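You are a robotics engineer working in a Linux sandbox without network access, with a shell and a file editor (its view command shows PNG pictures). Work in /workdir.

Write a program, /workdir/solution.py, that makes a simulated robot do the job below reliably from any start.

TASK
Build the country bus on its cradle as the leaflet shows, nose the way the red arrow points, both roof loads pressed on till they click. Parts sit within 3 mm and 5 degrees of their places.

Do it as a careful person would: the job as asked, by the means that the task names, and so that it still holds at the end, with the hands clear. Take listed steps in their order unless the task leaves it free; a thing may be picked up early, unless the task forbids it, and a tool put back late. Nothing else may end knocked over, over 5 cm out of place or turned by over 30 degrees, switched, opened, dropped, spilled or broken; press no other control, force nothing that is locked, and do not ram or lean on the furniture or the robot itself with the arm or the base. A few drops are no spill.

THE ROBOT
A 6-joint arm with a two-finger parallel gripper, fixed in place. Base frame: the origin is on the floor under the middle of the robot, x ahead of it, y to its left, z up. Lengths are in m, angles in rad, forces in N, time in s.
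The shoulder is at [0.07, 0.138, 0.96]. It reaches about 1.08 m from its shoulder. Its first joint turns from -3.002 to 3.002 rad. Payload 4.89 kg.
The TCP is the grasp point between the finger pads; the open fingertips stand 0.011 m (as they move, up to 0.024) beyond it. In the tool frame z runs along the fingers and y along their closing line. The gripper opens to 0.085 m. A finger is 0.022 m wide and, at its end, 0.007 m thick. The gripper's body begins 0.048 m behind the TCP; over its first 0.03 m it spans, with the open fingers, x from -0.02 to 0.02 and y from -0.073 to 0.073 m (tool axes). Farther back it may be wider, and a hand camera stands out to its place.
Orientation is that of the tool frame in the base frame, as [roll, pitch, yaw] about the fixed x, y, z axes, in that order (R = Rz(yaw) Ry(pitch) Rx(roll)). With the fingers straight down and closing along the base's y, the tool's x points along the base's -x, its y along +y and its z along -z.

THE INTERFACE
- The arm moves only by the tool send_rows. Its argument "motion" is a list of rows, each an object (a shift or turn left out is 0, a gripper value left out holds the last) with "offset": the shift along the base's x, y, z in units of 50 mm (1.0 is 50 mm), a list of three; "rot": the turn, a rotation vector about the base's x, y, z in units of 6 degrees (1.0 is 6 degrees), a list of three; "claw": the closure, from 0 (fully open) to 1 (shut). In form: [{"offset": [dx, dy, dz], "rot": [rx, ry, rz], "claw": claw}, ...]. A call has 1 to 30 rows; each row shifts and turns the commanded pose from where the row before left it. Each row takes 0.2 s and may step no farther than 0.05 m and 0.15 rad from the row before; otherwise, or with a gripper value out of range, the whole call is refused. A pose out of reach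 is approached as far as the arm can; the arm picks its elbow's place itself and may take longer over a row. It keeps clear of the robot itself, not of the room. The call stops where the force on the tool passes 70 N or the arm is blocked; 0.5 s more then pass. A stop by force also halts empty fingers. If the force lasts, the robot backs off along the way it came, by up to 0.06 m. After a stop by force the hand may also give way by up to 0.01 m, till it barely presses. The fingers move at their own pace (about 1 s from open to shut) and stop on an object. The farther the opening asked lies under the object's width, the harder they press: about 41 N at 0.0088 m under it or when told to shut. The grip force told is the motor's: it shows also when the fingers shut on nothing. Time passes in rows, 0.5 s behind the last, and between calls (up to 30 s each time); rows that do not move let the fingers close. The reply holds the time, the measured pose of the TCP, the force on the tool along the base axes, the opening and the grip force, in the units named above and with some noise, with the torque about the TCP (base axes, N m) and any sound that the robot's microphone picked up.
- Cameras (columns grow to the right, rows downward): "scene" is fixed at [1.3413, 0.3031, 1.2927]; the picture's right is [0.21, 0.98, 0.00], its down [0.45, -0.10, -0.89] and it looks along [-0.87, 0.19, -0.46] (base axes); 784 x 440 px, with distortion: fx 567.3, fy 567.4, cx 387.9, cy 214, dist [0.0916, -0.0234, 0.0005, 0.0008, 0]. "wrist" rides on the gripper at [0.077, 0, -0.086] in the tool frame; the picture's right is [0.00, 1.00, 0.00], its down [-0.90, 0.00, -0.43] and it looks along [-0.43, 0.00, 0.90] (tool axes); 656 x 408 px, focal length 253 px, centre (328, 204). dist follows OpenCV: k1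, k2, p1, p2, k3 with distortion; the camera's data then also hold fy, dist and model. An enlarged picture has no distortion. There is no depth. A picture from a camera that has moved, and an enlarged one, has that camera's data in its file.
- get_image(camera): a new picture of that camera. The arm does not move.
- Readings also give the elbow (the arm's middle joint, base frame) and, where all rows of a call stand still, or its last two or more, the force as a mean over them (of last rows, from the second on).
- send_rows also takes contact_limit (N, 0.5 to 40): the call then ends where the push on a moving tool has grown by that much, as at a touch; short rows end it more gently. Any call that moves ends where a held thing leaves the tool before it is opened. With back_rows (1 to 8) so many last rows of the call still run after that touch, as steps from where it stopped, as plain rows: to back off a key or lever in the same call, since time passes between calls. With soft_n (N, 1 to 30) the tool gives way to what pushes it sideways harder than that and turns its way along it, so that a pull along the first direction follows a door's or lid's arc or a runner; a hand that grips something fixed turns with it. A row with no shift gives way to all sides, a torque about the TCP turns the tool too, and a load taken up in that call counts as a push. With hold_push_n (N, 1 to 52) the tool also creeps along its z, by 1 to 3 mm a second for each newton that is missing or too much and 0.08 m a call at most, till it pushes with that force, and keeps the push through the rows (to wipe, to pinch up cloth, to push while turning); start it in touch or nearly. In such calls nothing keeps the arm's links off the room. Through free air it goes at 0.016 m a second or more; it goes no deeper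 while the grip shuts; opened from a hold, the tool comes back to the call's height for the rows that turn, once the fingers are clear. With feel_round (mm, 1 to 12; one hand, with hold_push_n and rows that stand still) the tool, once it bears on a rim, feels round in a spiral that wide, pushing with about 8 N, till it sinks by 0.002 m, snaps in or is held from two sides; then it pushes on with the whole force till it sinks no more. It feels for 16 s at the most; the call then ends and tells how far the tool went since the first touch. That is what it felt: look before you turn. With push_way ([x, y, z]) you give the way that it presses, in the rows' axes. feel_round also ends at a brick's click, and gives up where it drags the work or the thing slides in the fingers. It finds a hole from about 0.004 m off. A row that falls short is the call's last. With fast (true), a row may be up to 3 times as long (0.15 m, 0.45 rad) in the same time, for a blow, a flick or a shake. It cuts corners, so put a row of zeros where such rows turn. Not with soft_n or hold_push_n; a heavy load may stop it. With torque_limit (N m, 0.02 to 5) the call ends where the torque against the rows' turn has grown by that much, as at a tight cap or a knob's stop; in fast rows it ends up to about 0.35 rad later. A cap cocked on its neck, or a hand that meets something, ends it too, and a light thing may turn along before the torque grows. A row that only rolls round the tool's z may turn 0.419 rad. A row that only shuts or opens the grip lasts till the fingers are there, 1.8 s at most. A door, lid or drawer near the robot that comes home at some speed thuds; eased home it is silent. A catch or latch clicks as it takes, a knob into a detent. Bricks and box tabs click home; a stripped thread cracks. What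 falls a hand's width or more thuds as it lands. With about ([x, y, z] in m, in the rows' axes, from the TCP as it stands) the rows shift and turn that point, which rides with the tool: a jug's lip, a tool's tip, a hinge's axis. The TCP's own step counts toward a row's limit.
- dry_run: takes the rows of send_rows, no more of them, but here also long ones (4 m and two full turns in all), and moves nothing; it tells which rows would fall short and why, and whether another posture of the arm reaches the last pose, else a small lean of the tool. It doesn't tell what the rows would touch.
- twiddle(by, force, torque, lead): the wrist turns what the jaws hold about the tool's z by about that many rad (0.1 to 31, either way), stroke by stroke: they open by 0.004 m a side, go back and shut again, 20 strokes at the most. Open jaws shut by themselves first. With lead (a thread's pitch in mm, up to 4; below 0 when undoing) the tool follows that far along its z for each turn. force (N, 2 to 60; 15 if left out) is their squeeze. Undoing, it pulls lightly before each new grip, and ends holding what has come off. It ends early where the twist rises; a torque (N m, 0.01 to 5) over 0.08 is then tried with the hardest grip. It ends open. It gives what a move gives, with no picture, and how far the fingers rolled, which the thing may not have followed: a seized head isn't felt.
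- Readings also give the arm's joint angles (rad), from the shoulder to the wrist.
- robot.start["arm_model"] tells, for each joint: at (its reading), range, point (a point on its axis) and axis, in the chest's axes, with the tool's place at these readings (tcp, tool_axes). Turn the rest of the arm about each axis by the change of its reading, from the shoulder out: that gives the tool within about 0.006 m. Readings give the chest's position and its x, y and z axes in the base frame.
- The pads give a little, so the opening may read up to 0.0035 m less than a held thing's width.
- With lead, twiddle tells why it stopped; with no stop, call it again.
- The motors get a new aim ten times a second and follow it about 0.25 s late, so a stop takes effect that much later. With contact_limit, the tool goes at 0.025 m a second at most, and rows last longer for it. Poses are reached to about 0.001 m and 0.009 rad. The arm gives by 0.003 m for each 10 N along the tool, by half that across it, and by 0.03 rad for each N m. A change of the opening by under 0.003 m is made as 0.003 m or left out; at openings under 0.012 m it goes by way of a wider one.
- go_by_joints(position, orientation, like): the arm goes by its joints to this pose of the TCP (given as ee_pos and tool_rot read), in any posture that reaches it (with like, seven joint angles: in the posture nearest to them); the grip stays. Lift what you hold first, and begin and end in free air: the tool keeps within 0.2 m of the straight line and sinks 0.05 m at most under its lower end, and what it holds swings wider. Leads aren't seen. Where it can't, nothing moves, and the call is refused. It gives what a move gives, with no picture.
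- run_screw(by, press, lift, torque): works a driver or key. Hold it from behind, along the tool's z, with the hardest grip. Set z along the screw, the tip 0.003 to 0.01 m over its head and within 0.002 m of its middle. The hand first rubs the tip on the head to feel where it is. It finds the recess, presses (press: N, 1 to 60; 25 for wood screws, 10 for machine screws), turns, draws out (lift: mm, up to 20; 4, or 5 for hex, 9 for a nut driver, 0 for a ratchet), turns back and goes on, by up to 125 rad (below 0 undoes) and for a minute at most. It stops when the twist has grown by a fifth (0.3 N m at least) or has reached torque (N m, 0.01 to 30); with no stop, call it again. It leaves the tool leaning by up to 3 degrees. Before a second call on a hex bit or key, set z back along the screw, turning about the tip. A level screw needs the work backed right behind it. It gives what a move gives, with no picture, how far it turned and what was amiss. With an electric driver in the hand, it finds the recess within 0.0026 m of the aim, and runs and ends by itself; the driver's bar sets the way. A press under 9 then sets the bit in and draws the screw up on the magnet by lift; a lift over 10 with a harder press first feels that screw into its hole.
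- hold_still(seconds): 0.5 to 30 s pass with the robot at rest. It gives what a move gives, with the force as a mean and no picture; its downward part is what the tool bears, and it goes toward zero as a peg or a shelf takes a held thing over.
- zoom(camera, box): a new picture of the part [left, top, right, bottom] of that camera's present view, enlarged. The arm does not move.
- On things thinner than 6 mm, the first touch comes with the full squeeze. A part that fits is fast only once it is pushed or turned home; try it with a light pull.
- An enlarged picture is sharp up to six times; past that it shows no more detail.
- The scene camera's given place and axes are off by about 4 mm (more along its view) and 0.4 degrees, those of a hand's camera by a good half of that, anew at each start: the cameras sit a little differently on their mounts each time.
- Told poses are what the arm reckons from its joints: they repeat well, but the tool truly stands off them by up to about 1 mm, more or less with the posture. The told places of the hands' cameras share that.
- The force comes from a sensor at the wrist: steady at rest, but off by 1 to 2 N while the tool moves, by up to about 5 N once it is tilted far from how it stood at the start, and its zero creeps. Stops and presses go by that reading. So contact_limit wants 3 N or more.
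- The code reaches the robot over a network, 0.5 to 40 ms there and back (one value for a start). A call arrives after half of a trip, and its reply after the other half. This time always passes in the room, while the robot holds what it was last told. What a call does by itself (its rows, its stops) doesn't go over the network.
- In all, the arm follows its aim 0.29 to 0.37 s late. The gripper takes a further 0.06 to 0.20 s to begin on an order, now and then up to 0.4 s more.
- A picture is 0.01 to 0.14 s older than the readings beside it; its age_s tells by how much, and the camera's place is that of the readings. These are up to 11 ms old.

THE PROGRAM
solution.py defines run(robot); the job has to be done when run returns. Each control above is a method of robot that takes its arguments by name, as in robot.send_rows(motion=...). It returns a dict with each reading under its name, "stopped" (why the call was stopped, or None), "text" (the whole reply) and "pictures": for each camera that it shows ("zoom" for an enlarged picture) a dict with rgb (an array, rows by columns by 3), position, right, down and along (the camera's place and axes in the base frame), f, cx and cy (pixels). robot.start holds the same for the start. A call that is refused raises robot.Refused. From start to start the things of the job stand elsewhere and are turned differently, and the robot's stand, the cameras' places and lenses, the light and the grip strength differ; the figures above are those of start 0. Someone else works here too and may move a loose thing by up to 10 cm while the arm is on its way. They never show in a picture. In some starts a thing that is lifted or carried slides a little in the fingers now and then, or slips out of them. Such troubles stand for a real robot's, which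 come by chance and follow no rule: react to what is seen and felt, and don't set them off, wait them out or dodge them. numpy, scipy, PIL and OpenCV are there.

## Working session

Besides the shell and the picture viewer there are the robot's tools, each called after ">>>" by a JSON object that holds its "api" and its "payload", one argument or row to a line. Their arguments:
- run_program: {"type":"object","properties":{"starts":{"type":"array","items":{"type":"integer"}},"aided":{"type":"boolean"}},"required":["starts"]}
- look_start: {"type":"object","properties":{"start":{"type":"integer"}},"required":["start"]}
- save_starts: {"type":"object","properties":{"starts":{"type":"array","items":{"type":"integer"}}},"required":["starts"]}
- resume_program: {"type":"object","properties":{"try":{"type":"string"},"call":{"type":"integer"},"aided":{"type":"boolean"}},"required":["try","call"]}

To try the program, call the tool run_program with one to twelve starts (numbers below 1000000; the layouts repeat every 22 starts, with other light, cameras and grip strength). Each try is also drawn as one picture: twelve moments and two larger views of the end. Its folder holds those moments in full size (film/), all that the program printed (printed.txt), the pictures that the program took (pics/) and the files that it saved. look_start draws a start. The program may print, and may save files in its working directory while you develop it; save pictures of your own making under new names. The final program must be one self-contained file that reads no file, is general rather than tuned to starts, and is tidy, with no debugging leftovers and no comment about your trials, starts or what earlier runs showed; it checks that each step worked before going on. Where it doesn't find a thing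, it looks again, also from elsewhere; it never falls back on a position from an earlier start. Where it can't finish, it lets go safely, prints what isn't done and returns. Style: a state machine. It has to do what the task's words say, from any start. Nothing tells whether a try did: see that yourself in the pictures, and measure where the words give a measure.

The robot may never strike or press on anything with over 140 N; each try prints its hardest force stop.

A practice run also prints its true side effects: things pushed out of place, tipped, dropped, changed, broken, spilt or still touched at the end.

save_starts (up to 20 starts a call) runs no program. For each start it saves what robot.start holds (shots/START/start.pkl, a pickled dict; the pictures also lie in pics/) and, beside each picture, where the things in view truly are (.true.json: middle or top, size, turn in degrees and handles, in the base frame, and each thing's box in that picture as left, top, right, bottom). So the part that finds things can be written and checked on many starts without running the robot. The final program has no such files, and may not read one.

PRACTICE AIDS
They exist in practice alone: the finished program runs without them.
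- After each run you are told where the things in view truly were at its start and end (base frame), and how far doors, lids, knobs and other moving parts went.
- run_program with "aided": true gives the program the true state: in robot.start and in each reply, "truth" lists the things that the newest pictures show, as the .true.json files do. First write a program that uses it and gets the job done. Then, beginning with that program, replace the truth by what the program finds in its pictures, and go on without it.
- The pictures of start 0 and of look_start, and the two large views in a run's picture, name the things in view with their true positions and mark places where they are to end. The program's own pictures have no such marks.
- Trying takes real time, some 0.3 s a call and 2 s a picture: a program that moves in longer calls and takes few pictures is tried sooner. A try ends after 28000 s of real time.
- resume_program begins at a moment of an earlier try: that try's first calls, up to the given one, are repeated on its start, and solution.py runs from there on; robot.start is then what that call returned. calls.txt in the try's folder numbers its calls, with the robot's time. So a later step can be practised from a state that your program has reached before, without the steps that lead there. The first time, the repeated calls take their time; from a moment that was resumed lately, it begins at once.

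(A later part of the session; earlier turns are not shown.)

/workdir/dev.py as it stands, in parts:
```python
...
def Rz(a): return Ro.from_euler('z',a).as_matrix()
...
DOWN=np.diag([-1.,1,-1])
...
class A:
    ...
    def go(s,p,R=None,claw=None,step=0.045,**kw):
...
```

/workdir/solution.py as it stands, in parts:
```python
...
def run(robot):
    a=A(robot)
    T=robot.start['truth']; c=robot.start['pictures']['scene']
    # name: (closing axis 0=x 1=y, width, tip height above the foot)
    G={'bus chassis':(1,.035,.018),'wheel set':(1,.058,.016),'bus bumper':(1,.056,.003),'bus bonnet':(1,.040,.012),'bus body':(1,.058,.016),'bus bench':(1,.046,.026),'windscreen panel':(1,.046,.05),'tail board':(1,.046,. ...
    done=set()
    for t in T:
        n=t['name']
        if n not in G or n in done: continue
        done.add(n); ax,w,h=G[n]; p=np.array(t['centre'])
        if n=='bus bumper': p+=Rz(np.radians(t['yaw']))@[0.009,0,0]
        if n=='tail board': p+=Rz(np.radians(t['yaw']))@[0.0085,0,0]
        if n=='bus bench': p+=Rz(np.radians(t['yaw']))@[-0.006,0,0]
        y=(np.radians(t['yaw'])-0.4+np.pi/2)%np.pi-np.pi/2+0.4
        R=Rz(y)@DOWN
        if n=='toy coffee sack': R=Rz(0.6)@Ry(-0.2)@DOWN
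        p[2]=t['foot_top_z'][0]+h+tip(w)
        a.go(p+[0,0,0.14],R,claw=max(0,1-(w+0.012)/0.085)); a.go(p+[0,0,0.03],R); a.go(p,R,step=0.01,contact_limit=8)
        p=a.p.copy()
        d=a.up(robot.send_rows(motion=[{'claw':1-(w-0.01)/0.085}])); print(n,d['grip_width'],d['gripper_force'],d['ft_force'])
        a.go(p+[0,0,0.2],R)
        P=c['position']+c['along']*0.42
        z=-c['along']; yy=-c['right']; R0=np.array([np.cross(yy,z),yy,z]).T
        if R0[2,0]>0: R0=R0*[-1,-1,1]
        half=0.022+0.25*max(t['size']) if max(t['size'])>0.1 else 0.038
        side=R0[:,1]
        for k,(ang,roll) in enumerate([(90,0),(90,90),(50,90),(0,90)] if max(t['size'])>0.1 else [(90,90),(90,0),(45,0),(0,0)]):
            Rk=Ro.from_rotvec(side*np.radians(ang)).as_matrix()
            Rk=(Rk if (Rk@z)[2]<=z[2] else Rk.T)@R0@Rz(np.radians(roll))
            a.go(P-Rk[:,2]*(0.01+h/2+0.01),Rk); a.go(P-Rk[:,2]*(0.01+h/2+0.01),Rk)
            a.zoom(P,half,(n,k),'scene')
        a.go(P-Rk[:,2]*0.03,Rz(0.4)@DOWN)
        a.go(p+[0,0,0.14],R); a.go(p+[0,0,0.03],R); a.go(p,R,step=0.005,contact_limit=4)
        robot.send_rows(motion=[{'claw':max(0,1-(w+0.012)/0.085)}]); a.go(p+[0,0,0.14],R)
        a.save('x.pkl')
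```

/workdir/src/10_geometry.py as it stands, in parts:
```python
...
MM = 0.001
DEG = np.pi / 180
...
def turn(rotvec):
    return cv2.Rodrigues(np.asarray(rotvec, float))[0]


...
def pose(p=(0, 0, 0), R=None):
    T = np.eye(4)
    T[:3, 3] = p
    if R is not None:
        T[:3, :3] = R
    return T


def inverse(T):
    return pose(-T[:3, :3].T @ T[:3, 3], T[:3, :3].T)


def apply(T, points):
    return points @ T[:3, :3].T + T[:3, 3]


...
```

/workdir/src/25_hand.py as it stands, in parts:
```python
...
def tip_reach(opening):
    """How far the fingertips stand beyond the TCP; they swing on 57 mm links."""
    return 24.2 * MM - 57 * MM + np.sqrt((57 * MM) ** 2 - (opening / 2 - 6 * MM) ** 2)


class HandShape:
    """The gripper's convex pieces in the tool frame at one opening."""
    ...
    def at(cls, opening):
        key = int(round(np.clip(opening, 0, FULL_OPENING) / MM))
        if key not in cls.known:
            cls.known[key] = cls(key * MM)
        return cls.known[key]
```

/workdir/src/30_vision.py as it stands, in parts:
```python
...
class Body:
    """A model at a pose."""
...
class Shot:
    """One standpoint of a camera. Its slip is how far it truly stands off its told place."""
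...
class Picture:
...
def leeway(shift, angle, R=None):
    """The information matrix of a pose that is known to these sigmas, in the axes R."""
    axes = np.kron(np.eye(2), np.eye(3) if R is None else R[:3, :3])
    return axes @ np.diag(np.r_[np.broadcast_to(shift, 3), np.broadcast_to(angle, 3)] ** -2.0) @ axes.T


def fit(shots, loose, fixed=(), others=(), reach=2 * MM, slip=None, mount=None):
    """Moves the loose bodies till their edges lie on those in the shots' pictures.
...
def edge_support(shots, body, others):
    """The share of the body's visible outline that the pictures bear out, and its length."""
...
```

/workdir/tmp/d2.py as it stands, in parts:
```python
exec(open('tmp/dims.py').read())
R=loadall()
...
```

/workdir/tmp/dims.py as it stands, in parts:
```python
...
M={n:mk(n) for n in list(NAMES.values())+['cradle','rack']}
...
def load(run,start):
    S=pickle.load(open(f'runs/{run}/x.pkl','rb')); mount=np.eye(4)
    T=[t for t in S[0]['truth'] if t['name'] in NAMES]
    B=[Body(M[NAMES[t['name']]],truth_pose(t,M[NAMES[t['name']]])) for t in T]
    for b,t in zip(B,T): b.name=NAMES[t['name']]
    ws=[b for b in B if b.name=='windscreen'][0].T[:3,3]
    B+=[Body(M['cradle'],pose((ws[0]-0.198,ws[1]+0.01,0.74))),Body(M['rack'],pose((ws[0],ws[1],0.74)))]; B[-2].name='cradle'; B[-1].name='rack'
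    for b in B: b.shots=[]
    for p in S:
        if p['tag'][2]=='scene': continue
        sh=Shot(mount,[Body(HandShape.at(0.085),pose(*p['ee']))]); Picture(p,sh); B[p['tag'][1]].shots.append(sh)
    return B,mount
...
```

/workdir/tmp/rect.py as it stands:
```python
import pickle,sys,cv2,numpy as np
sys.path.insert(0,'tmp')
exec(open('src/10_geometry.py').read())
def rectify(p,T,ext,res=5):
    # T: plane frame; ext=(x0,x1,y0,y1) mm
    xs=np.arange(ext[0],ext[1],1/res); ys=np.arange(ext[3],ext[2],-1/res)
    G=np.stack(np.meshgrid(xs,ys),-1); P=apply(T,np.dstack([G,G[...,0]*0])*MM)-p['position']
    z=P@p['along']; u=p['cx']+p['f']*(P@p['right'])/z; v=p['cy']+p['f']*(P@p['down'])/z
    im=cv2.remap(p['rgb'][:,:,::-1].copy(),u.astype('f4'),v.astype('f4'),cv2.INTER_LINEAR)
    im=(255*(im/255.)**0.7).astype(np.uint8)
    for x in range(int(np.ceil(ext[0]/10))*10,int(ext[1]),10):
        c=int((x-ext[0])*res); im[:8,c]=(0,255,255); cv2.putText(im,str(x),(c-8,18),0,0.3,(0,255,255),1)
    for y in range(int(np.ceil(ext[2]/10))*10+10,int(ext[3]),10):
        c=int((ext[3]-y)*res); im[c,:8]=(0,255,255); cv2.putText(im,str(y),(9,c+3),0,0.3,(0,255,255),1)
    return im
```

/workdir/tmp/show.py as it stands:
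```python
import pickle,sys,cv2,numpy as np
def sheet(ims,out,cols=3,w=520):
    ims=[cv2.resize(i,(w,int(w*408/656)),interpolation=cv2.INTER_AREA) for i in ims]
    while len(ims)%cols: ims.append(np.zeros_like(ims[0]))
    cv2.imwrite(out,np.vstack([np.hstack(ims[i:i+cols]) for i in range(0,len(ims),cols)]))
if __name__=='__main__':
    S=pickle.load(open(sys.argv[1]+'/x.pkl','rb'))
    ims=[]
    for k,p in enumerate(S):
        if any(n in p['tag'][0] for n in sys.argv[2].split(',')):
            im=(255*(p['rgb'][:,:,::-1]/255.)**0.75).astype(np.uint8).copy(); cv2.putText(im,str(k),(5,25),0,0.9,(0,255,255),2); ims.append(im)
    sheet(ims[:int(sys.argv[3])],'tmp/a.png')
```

>>> {"api": "run_program", "payload": {
  "starts": [5],
  "aided": true
}}

```text
start 5: the program ran to its end; ended at 395 s after 253 calls; force stops 0; side effects: none; picture: runs/008_start5/film.png
truly, at the start (base frame, m): bus chassis middle [0.393, 0.475, 0.759], turned 3.0 degrees; wheel set middle [0.24, 0.376, 0.76], turned -177.0 degrees; wheel set middle [0.375, 0.35, 0.76], turned 141.0 degrees; bus bumper middle [0.002, 0.502, 0.747], turned 118.0 degrees; bus bonnet middle [0.158, 0.452, 0.754], turned 84.0 degrees; bus body middle [0.675, 0.41, 0.755], turned 119.0 degrees; bus bench middle [0.591, 0.693, 0.761], turned 179.0 degrees; bus bench middle [0.473, 0.392, 0.761], turned 7.0 degrees; bus bench middle [0.676, 0.702, 0.761], turned -24.0 degrees; windscreen panel middle [0.573, 0.565, 0.78], turned 0.0 degrees; tail board middle [0.395, 0.697, 0.774], turned -32.0 degrees; spare wheel middle [0.491, 0.723, 0.756], turned 177.0 degrees; bus roof middle [0.123, 0.604, 0.753], turned -103.0 degrees; toy milk churn middle [0.502, 0.328, 0.753],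 turned 53.0 degrees; toy coffee sack middle [0.76, 0.613, 0.757], turned -135.0 degrees; leaflet middle [0.43, 0.869, 0.873], turned 5.0 degrees
truly, at the end (base frame, m): bus chassis middle [0.387, 0.476, 0.759], turned 3.0 degrees; wheel set middle [0.329, 0.422, 0.76], turned 70.0 degrees; wheel set middle [0.375, 0.35, 0.76], turned 141.0 degrees; bus bumper middle [0.002, 0.503, 0.747], turned 118.0 degrees; bus bonnet middle [0.159, 0.452, 0.754], turned 84.0 degrees; bus body middle [0.605, 0.342, 0.755], turned 109.0 degrees; bus bench middle [0.588, 0.694, 0.761], turned 179.0 degrees; bus bench middle [0.473, 0.392, 0.761], turned 7.0 degrees; bus bench middle [0.676, 0.702, 0.761], turned -24.0 degrees; windscreen panel middle [0.573, 0.565, 0.78], turned 0.0 degrees; tail board middle [0.396, 0.697, 0.774], turned -32.0 degrees; spare wheel middle [0.491, 0.723, 0.756], turned 177.0 degrees; bus roof middle [0.124, 0.603, 0.753], turned -103.0 degrees; toy milk churn middle [0.506, 0.326, 0.752], turned -37.0 degrees; toy coffee sack middle [0.829, 0.463, 0.757], turned 164.0 degrees; lacquer tin middle [0.905, 0.65, 0.771], turned 0.0 degrees
bus chassis 0.0354 23.5 [0.1, -0.6, 0.1]
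STOP stopped in row 3: the arm was blocked (forearm on something outside); the commanded pose is now the measured one
STOP stopped in row 6: the force on the tool changed by as much as was asked; the commanded pose now lies on the row's line, as far along as the tool got
wheel set 0.0483 0.0 [0.3, 0.6, 0.4]
bus bumper 0.0561 22.1 [0.3, -0.4, -0.1]
STOP stopped in row 7: the force on the tool changed by as much as was asked; the commanded pose now lies on the row's line, as far along as the tool got
bus bonnet 0.0401 23.4 [0.4, 0.3, 0.1]
STOP stopped in row 7: the force on the tool changed by as much as was asked; the commanded pose now lies on the row's line, as far along as the tool got
STOP stopped in row 3: the force on the tool changed by as much as was asked; the commanded pose now lies on the row's line, as far along as the tool got
bus body 0.0493 0.0 [1.7, -0.7, 2.7]
bus bench 0.0459 23.0 [-0.1, -0.1, 0.4]
STOP stopped in row 6: the force on the tool changed by as much as was asked; the commanded pose now lies on the row's line, as far along as the tool got
windscreen panel 0.0459 23.5 [0.0, 0.8, 0.0]
tail board 0.0459 23.0 [0.3, -0.1, 0.1]
bus roof 0.0581 24.3 [-0.2, -0.2, -0.3]
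STOP stopped in row 7: the force on the tool changed by as much as was asked; the commanded pose now lies on the row's line, as far along as the tool got
toy milk churn 0.0258 22.0 [0.4, -0.9, -1.0]
toy coffee sack 0.0354 22.0 [1.0, -0.7, -0.3]
STOP stopped in row 19: the held thing left the tool; the commanded pose is now the measured one
```

```bash
cd /workdir; python3 - <<'E'
import sys; sys.path.insert(0,'tmp')
from show import *
S=pickle.load(open('runs/008_start5/x.pkl','rb'))
ims=[]
for k,p in enumerate(S):
    if p['tag'][0] in('wheel set','bus body'): 
        if p['tag'][1]==0: print([(t['name'],t['centre']) for t in p['truth'] if t['name'] in('wheel set','bus body')])
        continue
    if k==3: print([(t['name'],t['centre']) for t in p['truth'] if t['name'] in('wheel set','bus body')])
    im=(255*(p['rgb'][:,:,::-1]/255.)**0.6).astype(np.uint8).copy(); cv2.putText(im,str(k),(5,35),0,1.2,(0,255,255),2); ims.append(im)
sheet(ims,'tmp/a.png',4,392)
E
```

```text
[('wheel set', [0.24, 0.376, 0.76]), ('wheel set', [0.375, 0.35, 0.76]), ('bus body', [0.675, 0.41, 0.755])]
[('wheel set', [0.329, 0.422, 0.76]), ('wheel set', [0.375, 0.35, 0.76]), ('bus body', [0.629, 0.364, 0.755])]
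[('wheel set', [0.329, 0.422, 0.76]), ('wheel set', [0.375, 0.35, 0.76]), ('bus body', [0.631, 0.365, 0.755])]
```

View /workdir/tmp/a.png

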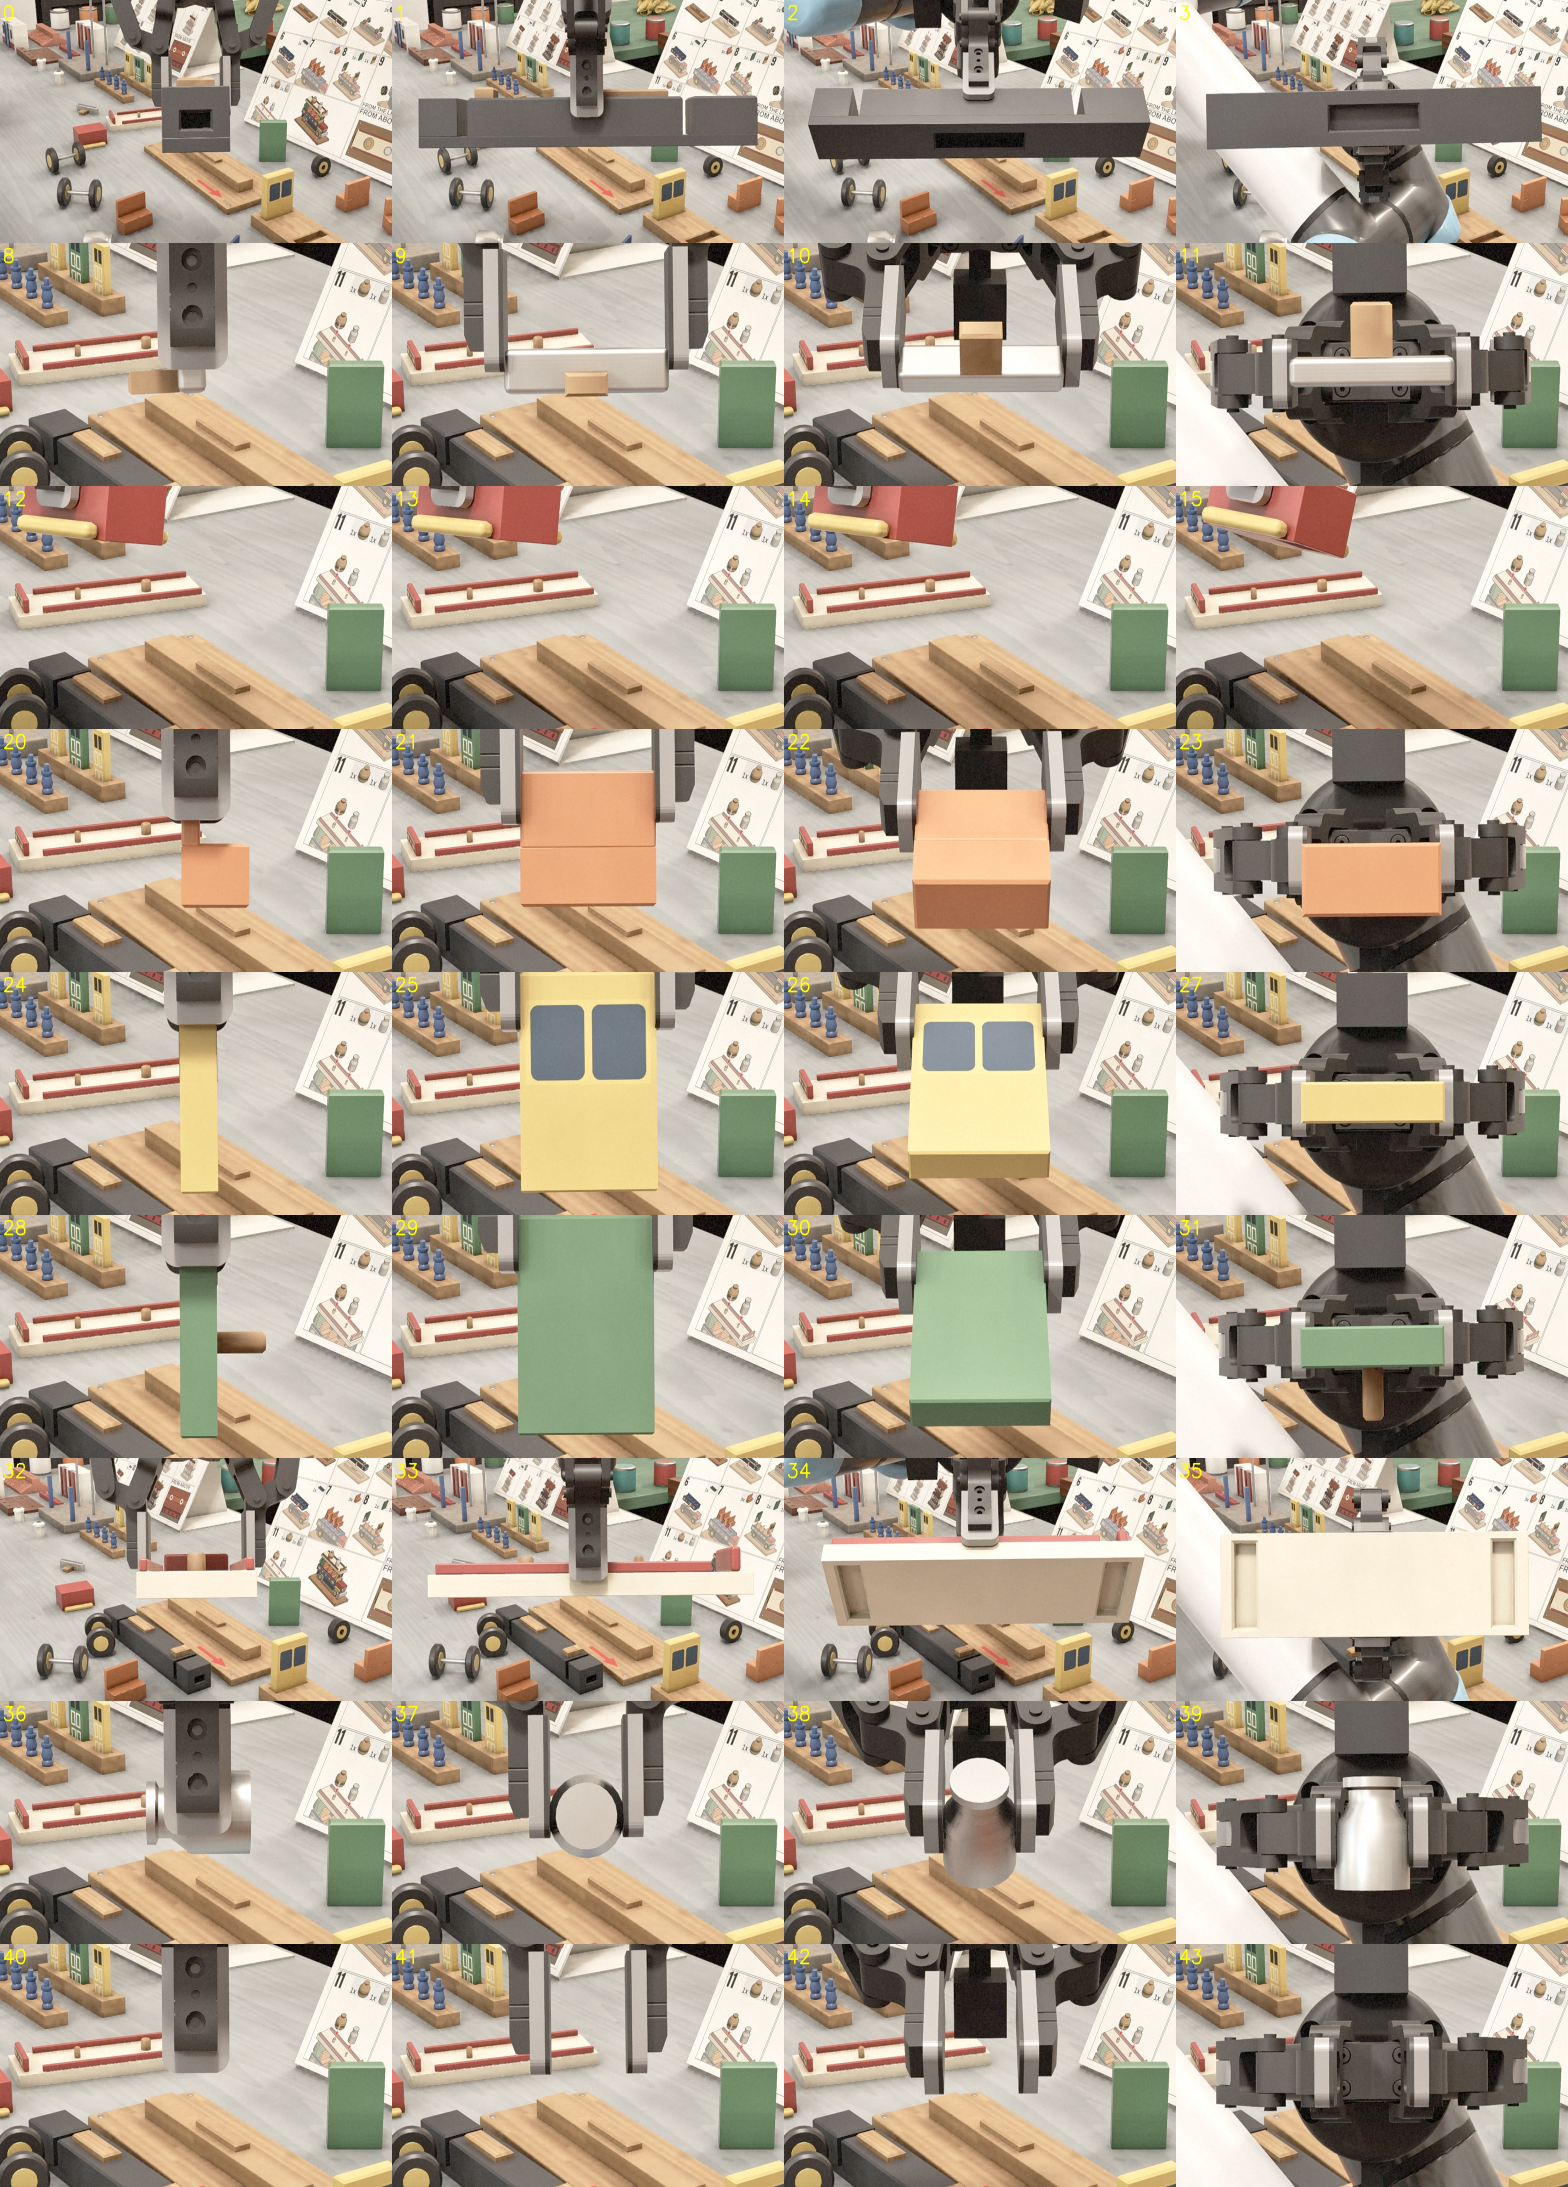

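View /workdir/runs/008_start5/film.png

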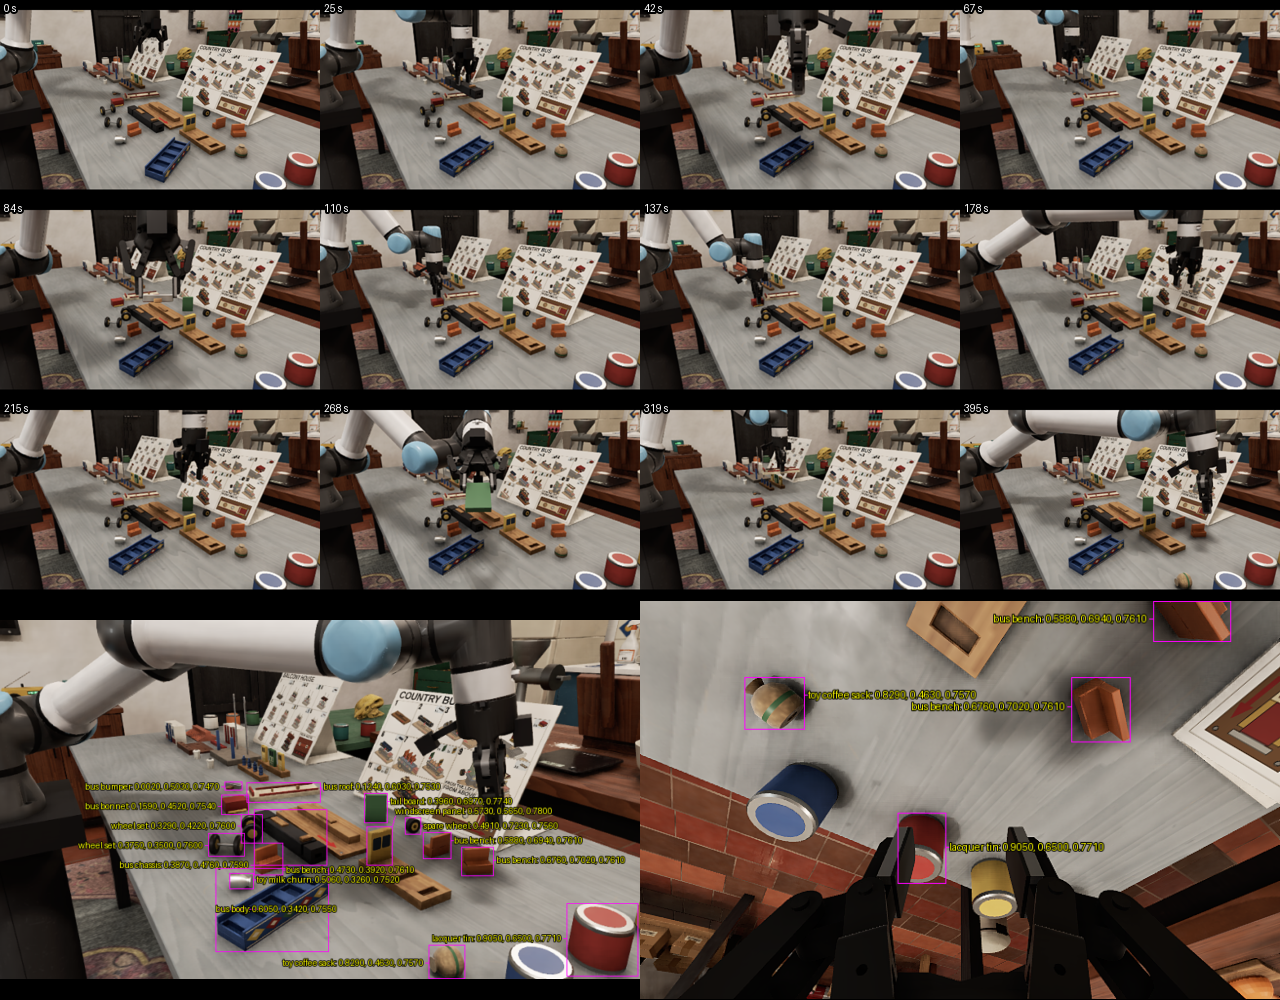

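```bash
cd /workdir; python3 - <<'E'
s=open('solution.py').read()
s=s.replace("if n not in G or n in done","if n not in ('bus bonnet','bus body','wheel set','toy coffee sack') or n in done")
s=s.replace("[(90,0),(90,90),(50,90),(0,90)] if max(t['size'])>0.1 else [(90,90),(90,0),(45,0),(0,0)]","[(90,0),(90,90),(60,90),(35,90)] if max(t['size'])>0.1 else [(90,90),(90,0),(60,0),(35,0)]")
s=s.replace("a.go(p+[0,0,0.2],R)\n","a.go(p+[0,0,0.2],R); a.go([0.6,0.4,1.0],Rz(0.4)@DOWN)\n")
s=s.replace("c['along']*0.42","c['along']*0.38").replace("'toy coffee sack':(1,.036,.008)","'toy coffee sack':(1,.036,.004)")
open('solution.py','w').write(s)
E
```

```text
(no output)
```

>>> {"api": "run_program", "payload": {
  "starts": [1],
  "aided": true
}}

```text
start 1: the program ran to its end; ended at 148 s after 96 calls; force stops 0; side effects: bus bonnet on the floor; picture: runs/009_start1/film.png
truly, at the start (base frame, m): bus chassis middle [0.303, 0.478, 0.759], turned -1.0 degrees; wheel set middle [0.149, 0.356, 0.76], turned -104.0 degrees; wheel set middle [0.28, 0.364, 0.76], turned 161.0 degrees; bus bumper middle [0.176, 0.702, 0.747], turned 26.0 degrees; bus bonnet middle [0.009, 0.388, 0.754], turned -132.0 degrees; bus body middle [0.64, 0.714, 0.755], turned -179.0 degrees; bus bench middle [0.496, 0.677, 0.761], turned 59.0 degrees; bus bench middle [0.453, 0.402, 0.761], turned -137.0 degrees; bus bench middle [0.366, 0.392, 0.761], turned 24.0 degrees; windscreen panel middle [0.523, 0.565, 0.78], turned 0.0 degrees; tail board middle [0.661, 0.351, 0.774], turned 128.0 degrees; spare wheel middle [0.595, 0.472, 0.755], turned 176.0 degrees; bus roof middle [0.037, 0.62, 0.753], turned -91.0 degrees; toy milk churn middle [0.377, 0.714, 0.753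], turned -157.0 degrees; toy coffee sack middle [0.575, 0.402, 0.757], turned -78.0 degrees; baluster middle [-0.082, 0.61, 0.765], turned 0.0 degrees
truly, at the end (base frame, m): bus chassis middle [0.303, 0.478, 0.759], turned -1.0 degrees; wheel set middle [0.149, 0.356, 0.76], turned -104.0 degrees; wheel set middle [0.28, 0.364, 0.76], turned 161.0 degrees; bus bumper middle [0.176, 0.702, 0.747], turned 26.0 degrees; bus body middle [0.64, 0.714, 0.755], turned -179.0 degrees; bus bench middle [0.496, 0.677, 0.761], turned 59.0 degrees; bus bench middle [0.453, 0.402, 0.761], turned -137.0 degrees; bus bench middle [0.366, 0.392, 0.761], turned 24.0 degrees; windscreen panel middle [0.523, 0.565, 0.78], turned 0.0 degrees; tail board middle [0.661, 0.351, 0.774], turned 128.0 degrees; spare wheel middle [0.595, 0.472, 0.755], turned 176.0 degrees; bus roof middle [0.037, 0.62, 0.753], turned -91.0 degrees; toy milk churn middle [0.377, 0.714, 0.753], turned -157.0 degrees; toy coffee sack middle [0.575, 0.402, 0.757], turned -78.0 degrees; lacquer tin middle [0.865, 0.51, 0.771], turned 0.0 degrees; lacquer tin middle [0.855, 0.65, 0.771], turned 0.0 degrees
wheel set 0.058 30.4 [0.1, 0.0, -0.2]
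STOP stopped in row 7: the force on the tool changed by as much as was asked; the commanded pose now lies on the row's line, as far along as the tool got
bus bonnet 0.04 32.7 [-0.5, -0.4, -1.0]
STOP stopped in row 12: the held thing left the tool; the commanded pose is now the measured one
bus body 0.058 34.7 [0.7, -0.4, 1.3]
STOP stopped in row 6: the force on the tool changed by as much as was asked; the commanded pose now lies on the row's line, as far along as the tool got
toy coffee sack 0.0332 27.8 [-0.3, 0.0, -0.5]
```

```bash
cd /workdir; python3 - <<'E'
import sys; sys.path.insert(0,'tmp')
from show import *
S=pickle.load(open('runs/009_start1/x.pkl','rb'))
ims=[]
for k in (1,3,9,11,13,14):
    p=S[k]
    im=(255*(p['rgb'][:,:,::-1]/255.)**0.6).astype(np.uint8).copy(); cv2.putText(im,str(k),(5,35),0,1.2,(0,255,255),2); ims.append(im)
sheet(ims,'tmp/a.png',3,520)
E
sed -n 20,40p runs/009_start1/calls.txt
sed -i "s/('bus bonnet','bus body','wheel set','toy coffee sack')/('bus bonnet',)/" solution.py
```

```text
20 31.9 s send_rows
21 33.1 s send_rows
22 35.2 s send_rows
23 36.4 s send_rows
24 37.6 s send_rows
25 39.1 s send_rows
26 40.3 s send_rows
27 42.1 s send_rows
28 43.5 s send_rows
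29 45.1 s send_rows
30 48.7 s send_rows
31 52.9 s send_rows
32 53.7 s send_rows
33 53.7 s zoom
34 56.6 s send_rows
35 57.4 s send_rows
36 57.5 s zoom
37 58.9 s send_rows
38 59.7 s send_rows
39 59.8 s zoom
40 61.3 s send_rows
```

View /workdir/tmp/a.png

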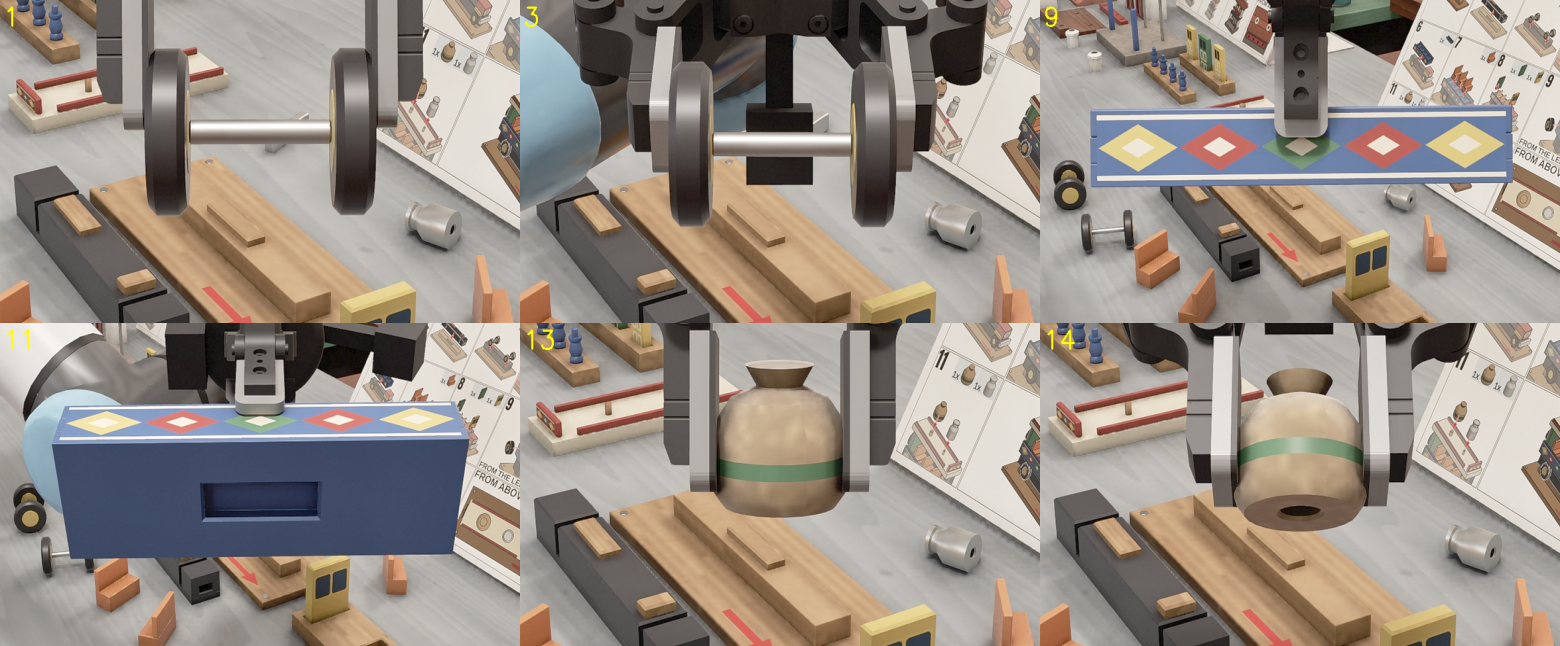

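>>> {"api": "run_program", "payload": {
  "starts": [45],
  "aided": true
}}

```text
start 45: the program ran to its end; ended at 40 s after 24 calls; force stops 0; side effects: none; picture: runs/010_start45/film.png
truly, at the start (base frame, m): bus chassis middle [0.303, 0.478, 0.759], turned -1.0 degrees; wheel set middle [0.149, 0.356, 0.76], turned -104.0 degrees; wheel set middle [0.28, 0.364, 0.76], turned 161.0 degrees; bus bumper middle [0.176, 0.702, 0.747], turned 26.0 degrees; bus bonnet middle [0.009, 0.388, 0.754], turned -132.0 degrees; bus body middle [0.64, 0.714, 0.755], turned -179.0 degrees; bus bench middle [0.496, 0.677, 0.761], turned 59.0 degrees; bus bench middle [0.453, 0.402, 0.761], turned -137.0 degrees; bus bench middle [0.366, 0.392, 0.761], turned 24.0 degrees; windscreen panel middle [0.523, 0.565, 0.78], turned 0.0 degrees; tail board middle [0.661, 0.351, 0.774], turned 128.0 degrees; spare wheel middle [0.595, 0.472, 0.755], turned 176.0 degrees; bus roof middle [0.037, 0.62, 0.753], turned -91.0 degrees; toy milk churn middle [0.377, 0.714, 0.753], turned -157.0 degrees; toy coffee sack middle [0.575, 0.402, 0.757], turned -78.0 degrees; baluster middle [-0.082, 0.61, 0.765], turned 0.0 degrees
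truly, at the end (base frame, m): bus chassis middle [0.303, 0.478, 0.759], turned -1.0 degrees; wheel set middle [0.149, 0.356, 0.76], turned -104.0 degrees; wheel set middle [0.28, 0.364, 0.76], turned 161.0 degrees; bus bumper middle [0.176, 0.702, 0.747], turned 26.0 degrees; bus bonnet middle [0.009, 0.389, 0.754], turned -132.0 degrees; bus body middle [0.64, 0.714, 0.755], turned -179.0 degrees; bus bench middle [0.496, 0.677, 0.761], turned 59.0 degrees; bus bench middle [0.453, 0.402, 0.761], turned -137.0 degrees; bus bench middle [0.366, 0.392, 0.761], turned 24.0 degrees; windscreen panel middle [0.523, 0.565, 0.78], turned 0.0 degrees; tail board middle [0.661, 0.351, 0.774], turned 128.0 degrees; spare wheel middle [0.595, 0.472, 0.755], turned 176.0 degrees; bus roof middle [0.037, 0.62, 0.753], turned -91.0 degrees; toy milk churn middle [0.377, 0.714, 0.753], turned -157.0 degrees; toy coffee sack middle [0.575, 0.402, 0.757], turned -78.0 degrees; baluster middle [-0.082, 0.61, 0.765], turned 0.0 degrees
bus bonnet 0.04 33.2 [0.6, 0.9, 0.0]
STOP stopped in row 7: the force on the tool changed by as much as was asked; the commanded pose now lies on the row's line, as far along as the tool got
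```

```bash
cd /workdir; cat > tmp/d3.py <<'E'
exec(open('tmp/rect.py').read())
exec(open('tmp/dims.py').read())
def held(run,k,name,tipz,w,xoff=0,flip=None):
    p=pickle.load(open(f'runs/{run}/x.pkl','rb'))[k]; tool=pose(*p['ee']); best=None
    for a in (0,180):
        R=np.diag([-1.,1,-1])@turn(Z*a*DEG); T=tool@pose(Z*(tip_reach(w*MM)+tipz*MM)-R@X*xoff*MM,R)
        sh=Shot(None,[Body(HandShape.at(w*MM),tool)]); Picture(p,sh); b=Body(M[name],T)
        fit([sh],{b:leeway(6*MM,1*DEG)},reach=4*MM); sc=edge_support([sh],b,[])[0]
        if best is None or sc>best[0]: best=(sc,b.T)
    print(name,k,round(best[0],2)); return p,best[1]
def side(p,T,y,ext,res=6):
    eye=apply(inverse(T),p['position']); return rectify(p,T@pose((0,np.sign(eye[1])*y*MM,0),turn(X*90*DEG)),ext,res)
def front(p,T,x,ext,res=6):
    eye=apply(inverse(T),p['position']); return rectify(p,T@pose((np.sign(eye[0])*x*MM,0,0),np.array([Y,Z,X]).T),ext,res)
if __name__=='__main__':
    rows=[]
    p,T=held('008_start5',1,'chassis',18,35); rows.append(side(p,T,17.5,(-125,125,-5,42)))
    p,T=held('008_start5',3,'chassis',18,35); a=rectify(p,T,(-50,50,-25,25),6)
    p,T=held('008_start5',0,'chassis',18,35); b=front(p,T,115,(-30,30,-5,45))
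    p,T=held('010_start45',3,'bonnet',12,40); c=rectify(p,T,(-45,45,-25,25),6); rows.append(np.hstack([a,b,c]))
    p,T=held('009_start1',9,'body',16,58); rows.append(side(p,T,29,(-125,125,-5,35)))
    p,T=held('009_start1',11,'body',16,58); rows.append(rectify(p,T,(-125,125,-15,15),6))
    p,T=held('008_start5',33,'roof',4,58); rows.append(side(p,T,29,(-125,125,-5,32)))
    p,T=held('008_start5',35,'roof',4,58); rows.append(rectify(p,T,(-125,125,-32,32),6))
    cv2.imwrite('tmp/a.png',np.vstack(rows))
E
python3 tmp/d3.py
```

```text
chassis 1 0.89
chassis 3 0.95
chassis 0 0.81
bonnet 3 0.98
body 9 0.81
body 11 0.93
roof 33 0.52
roof 35 0.93
```

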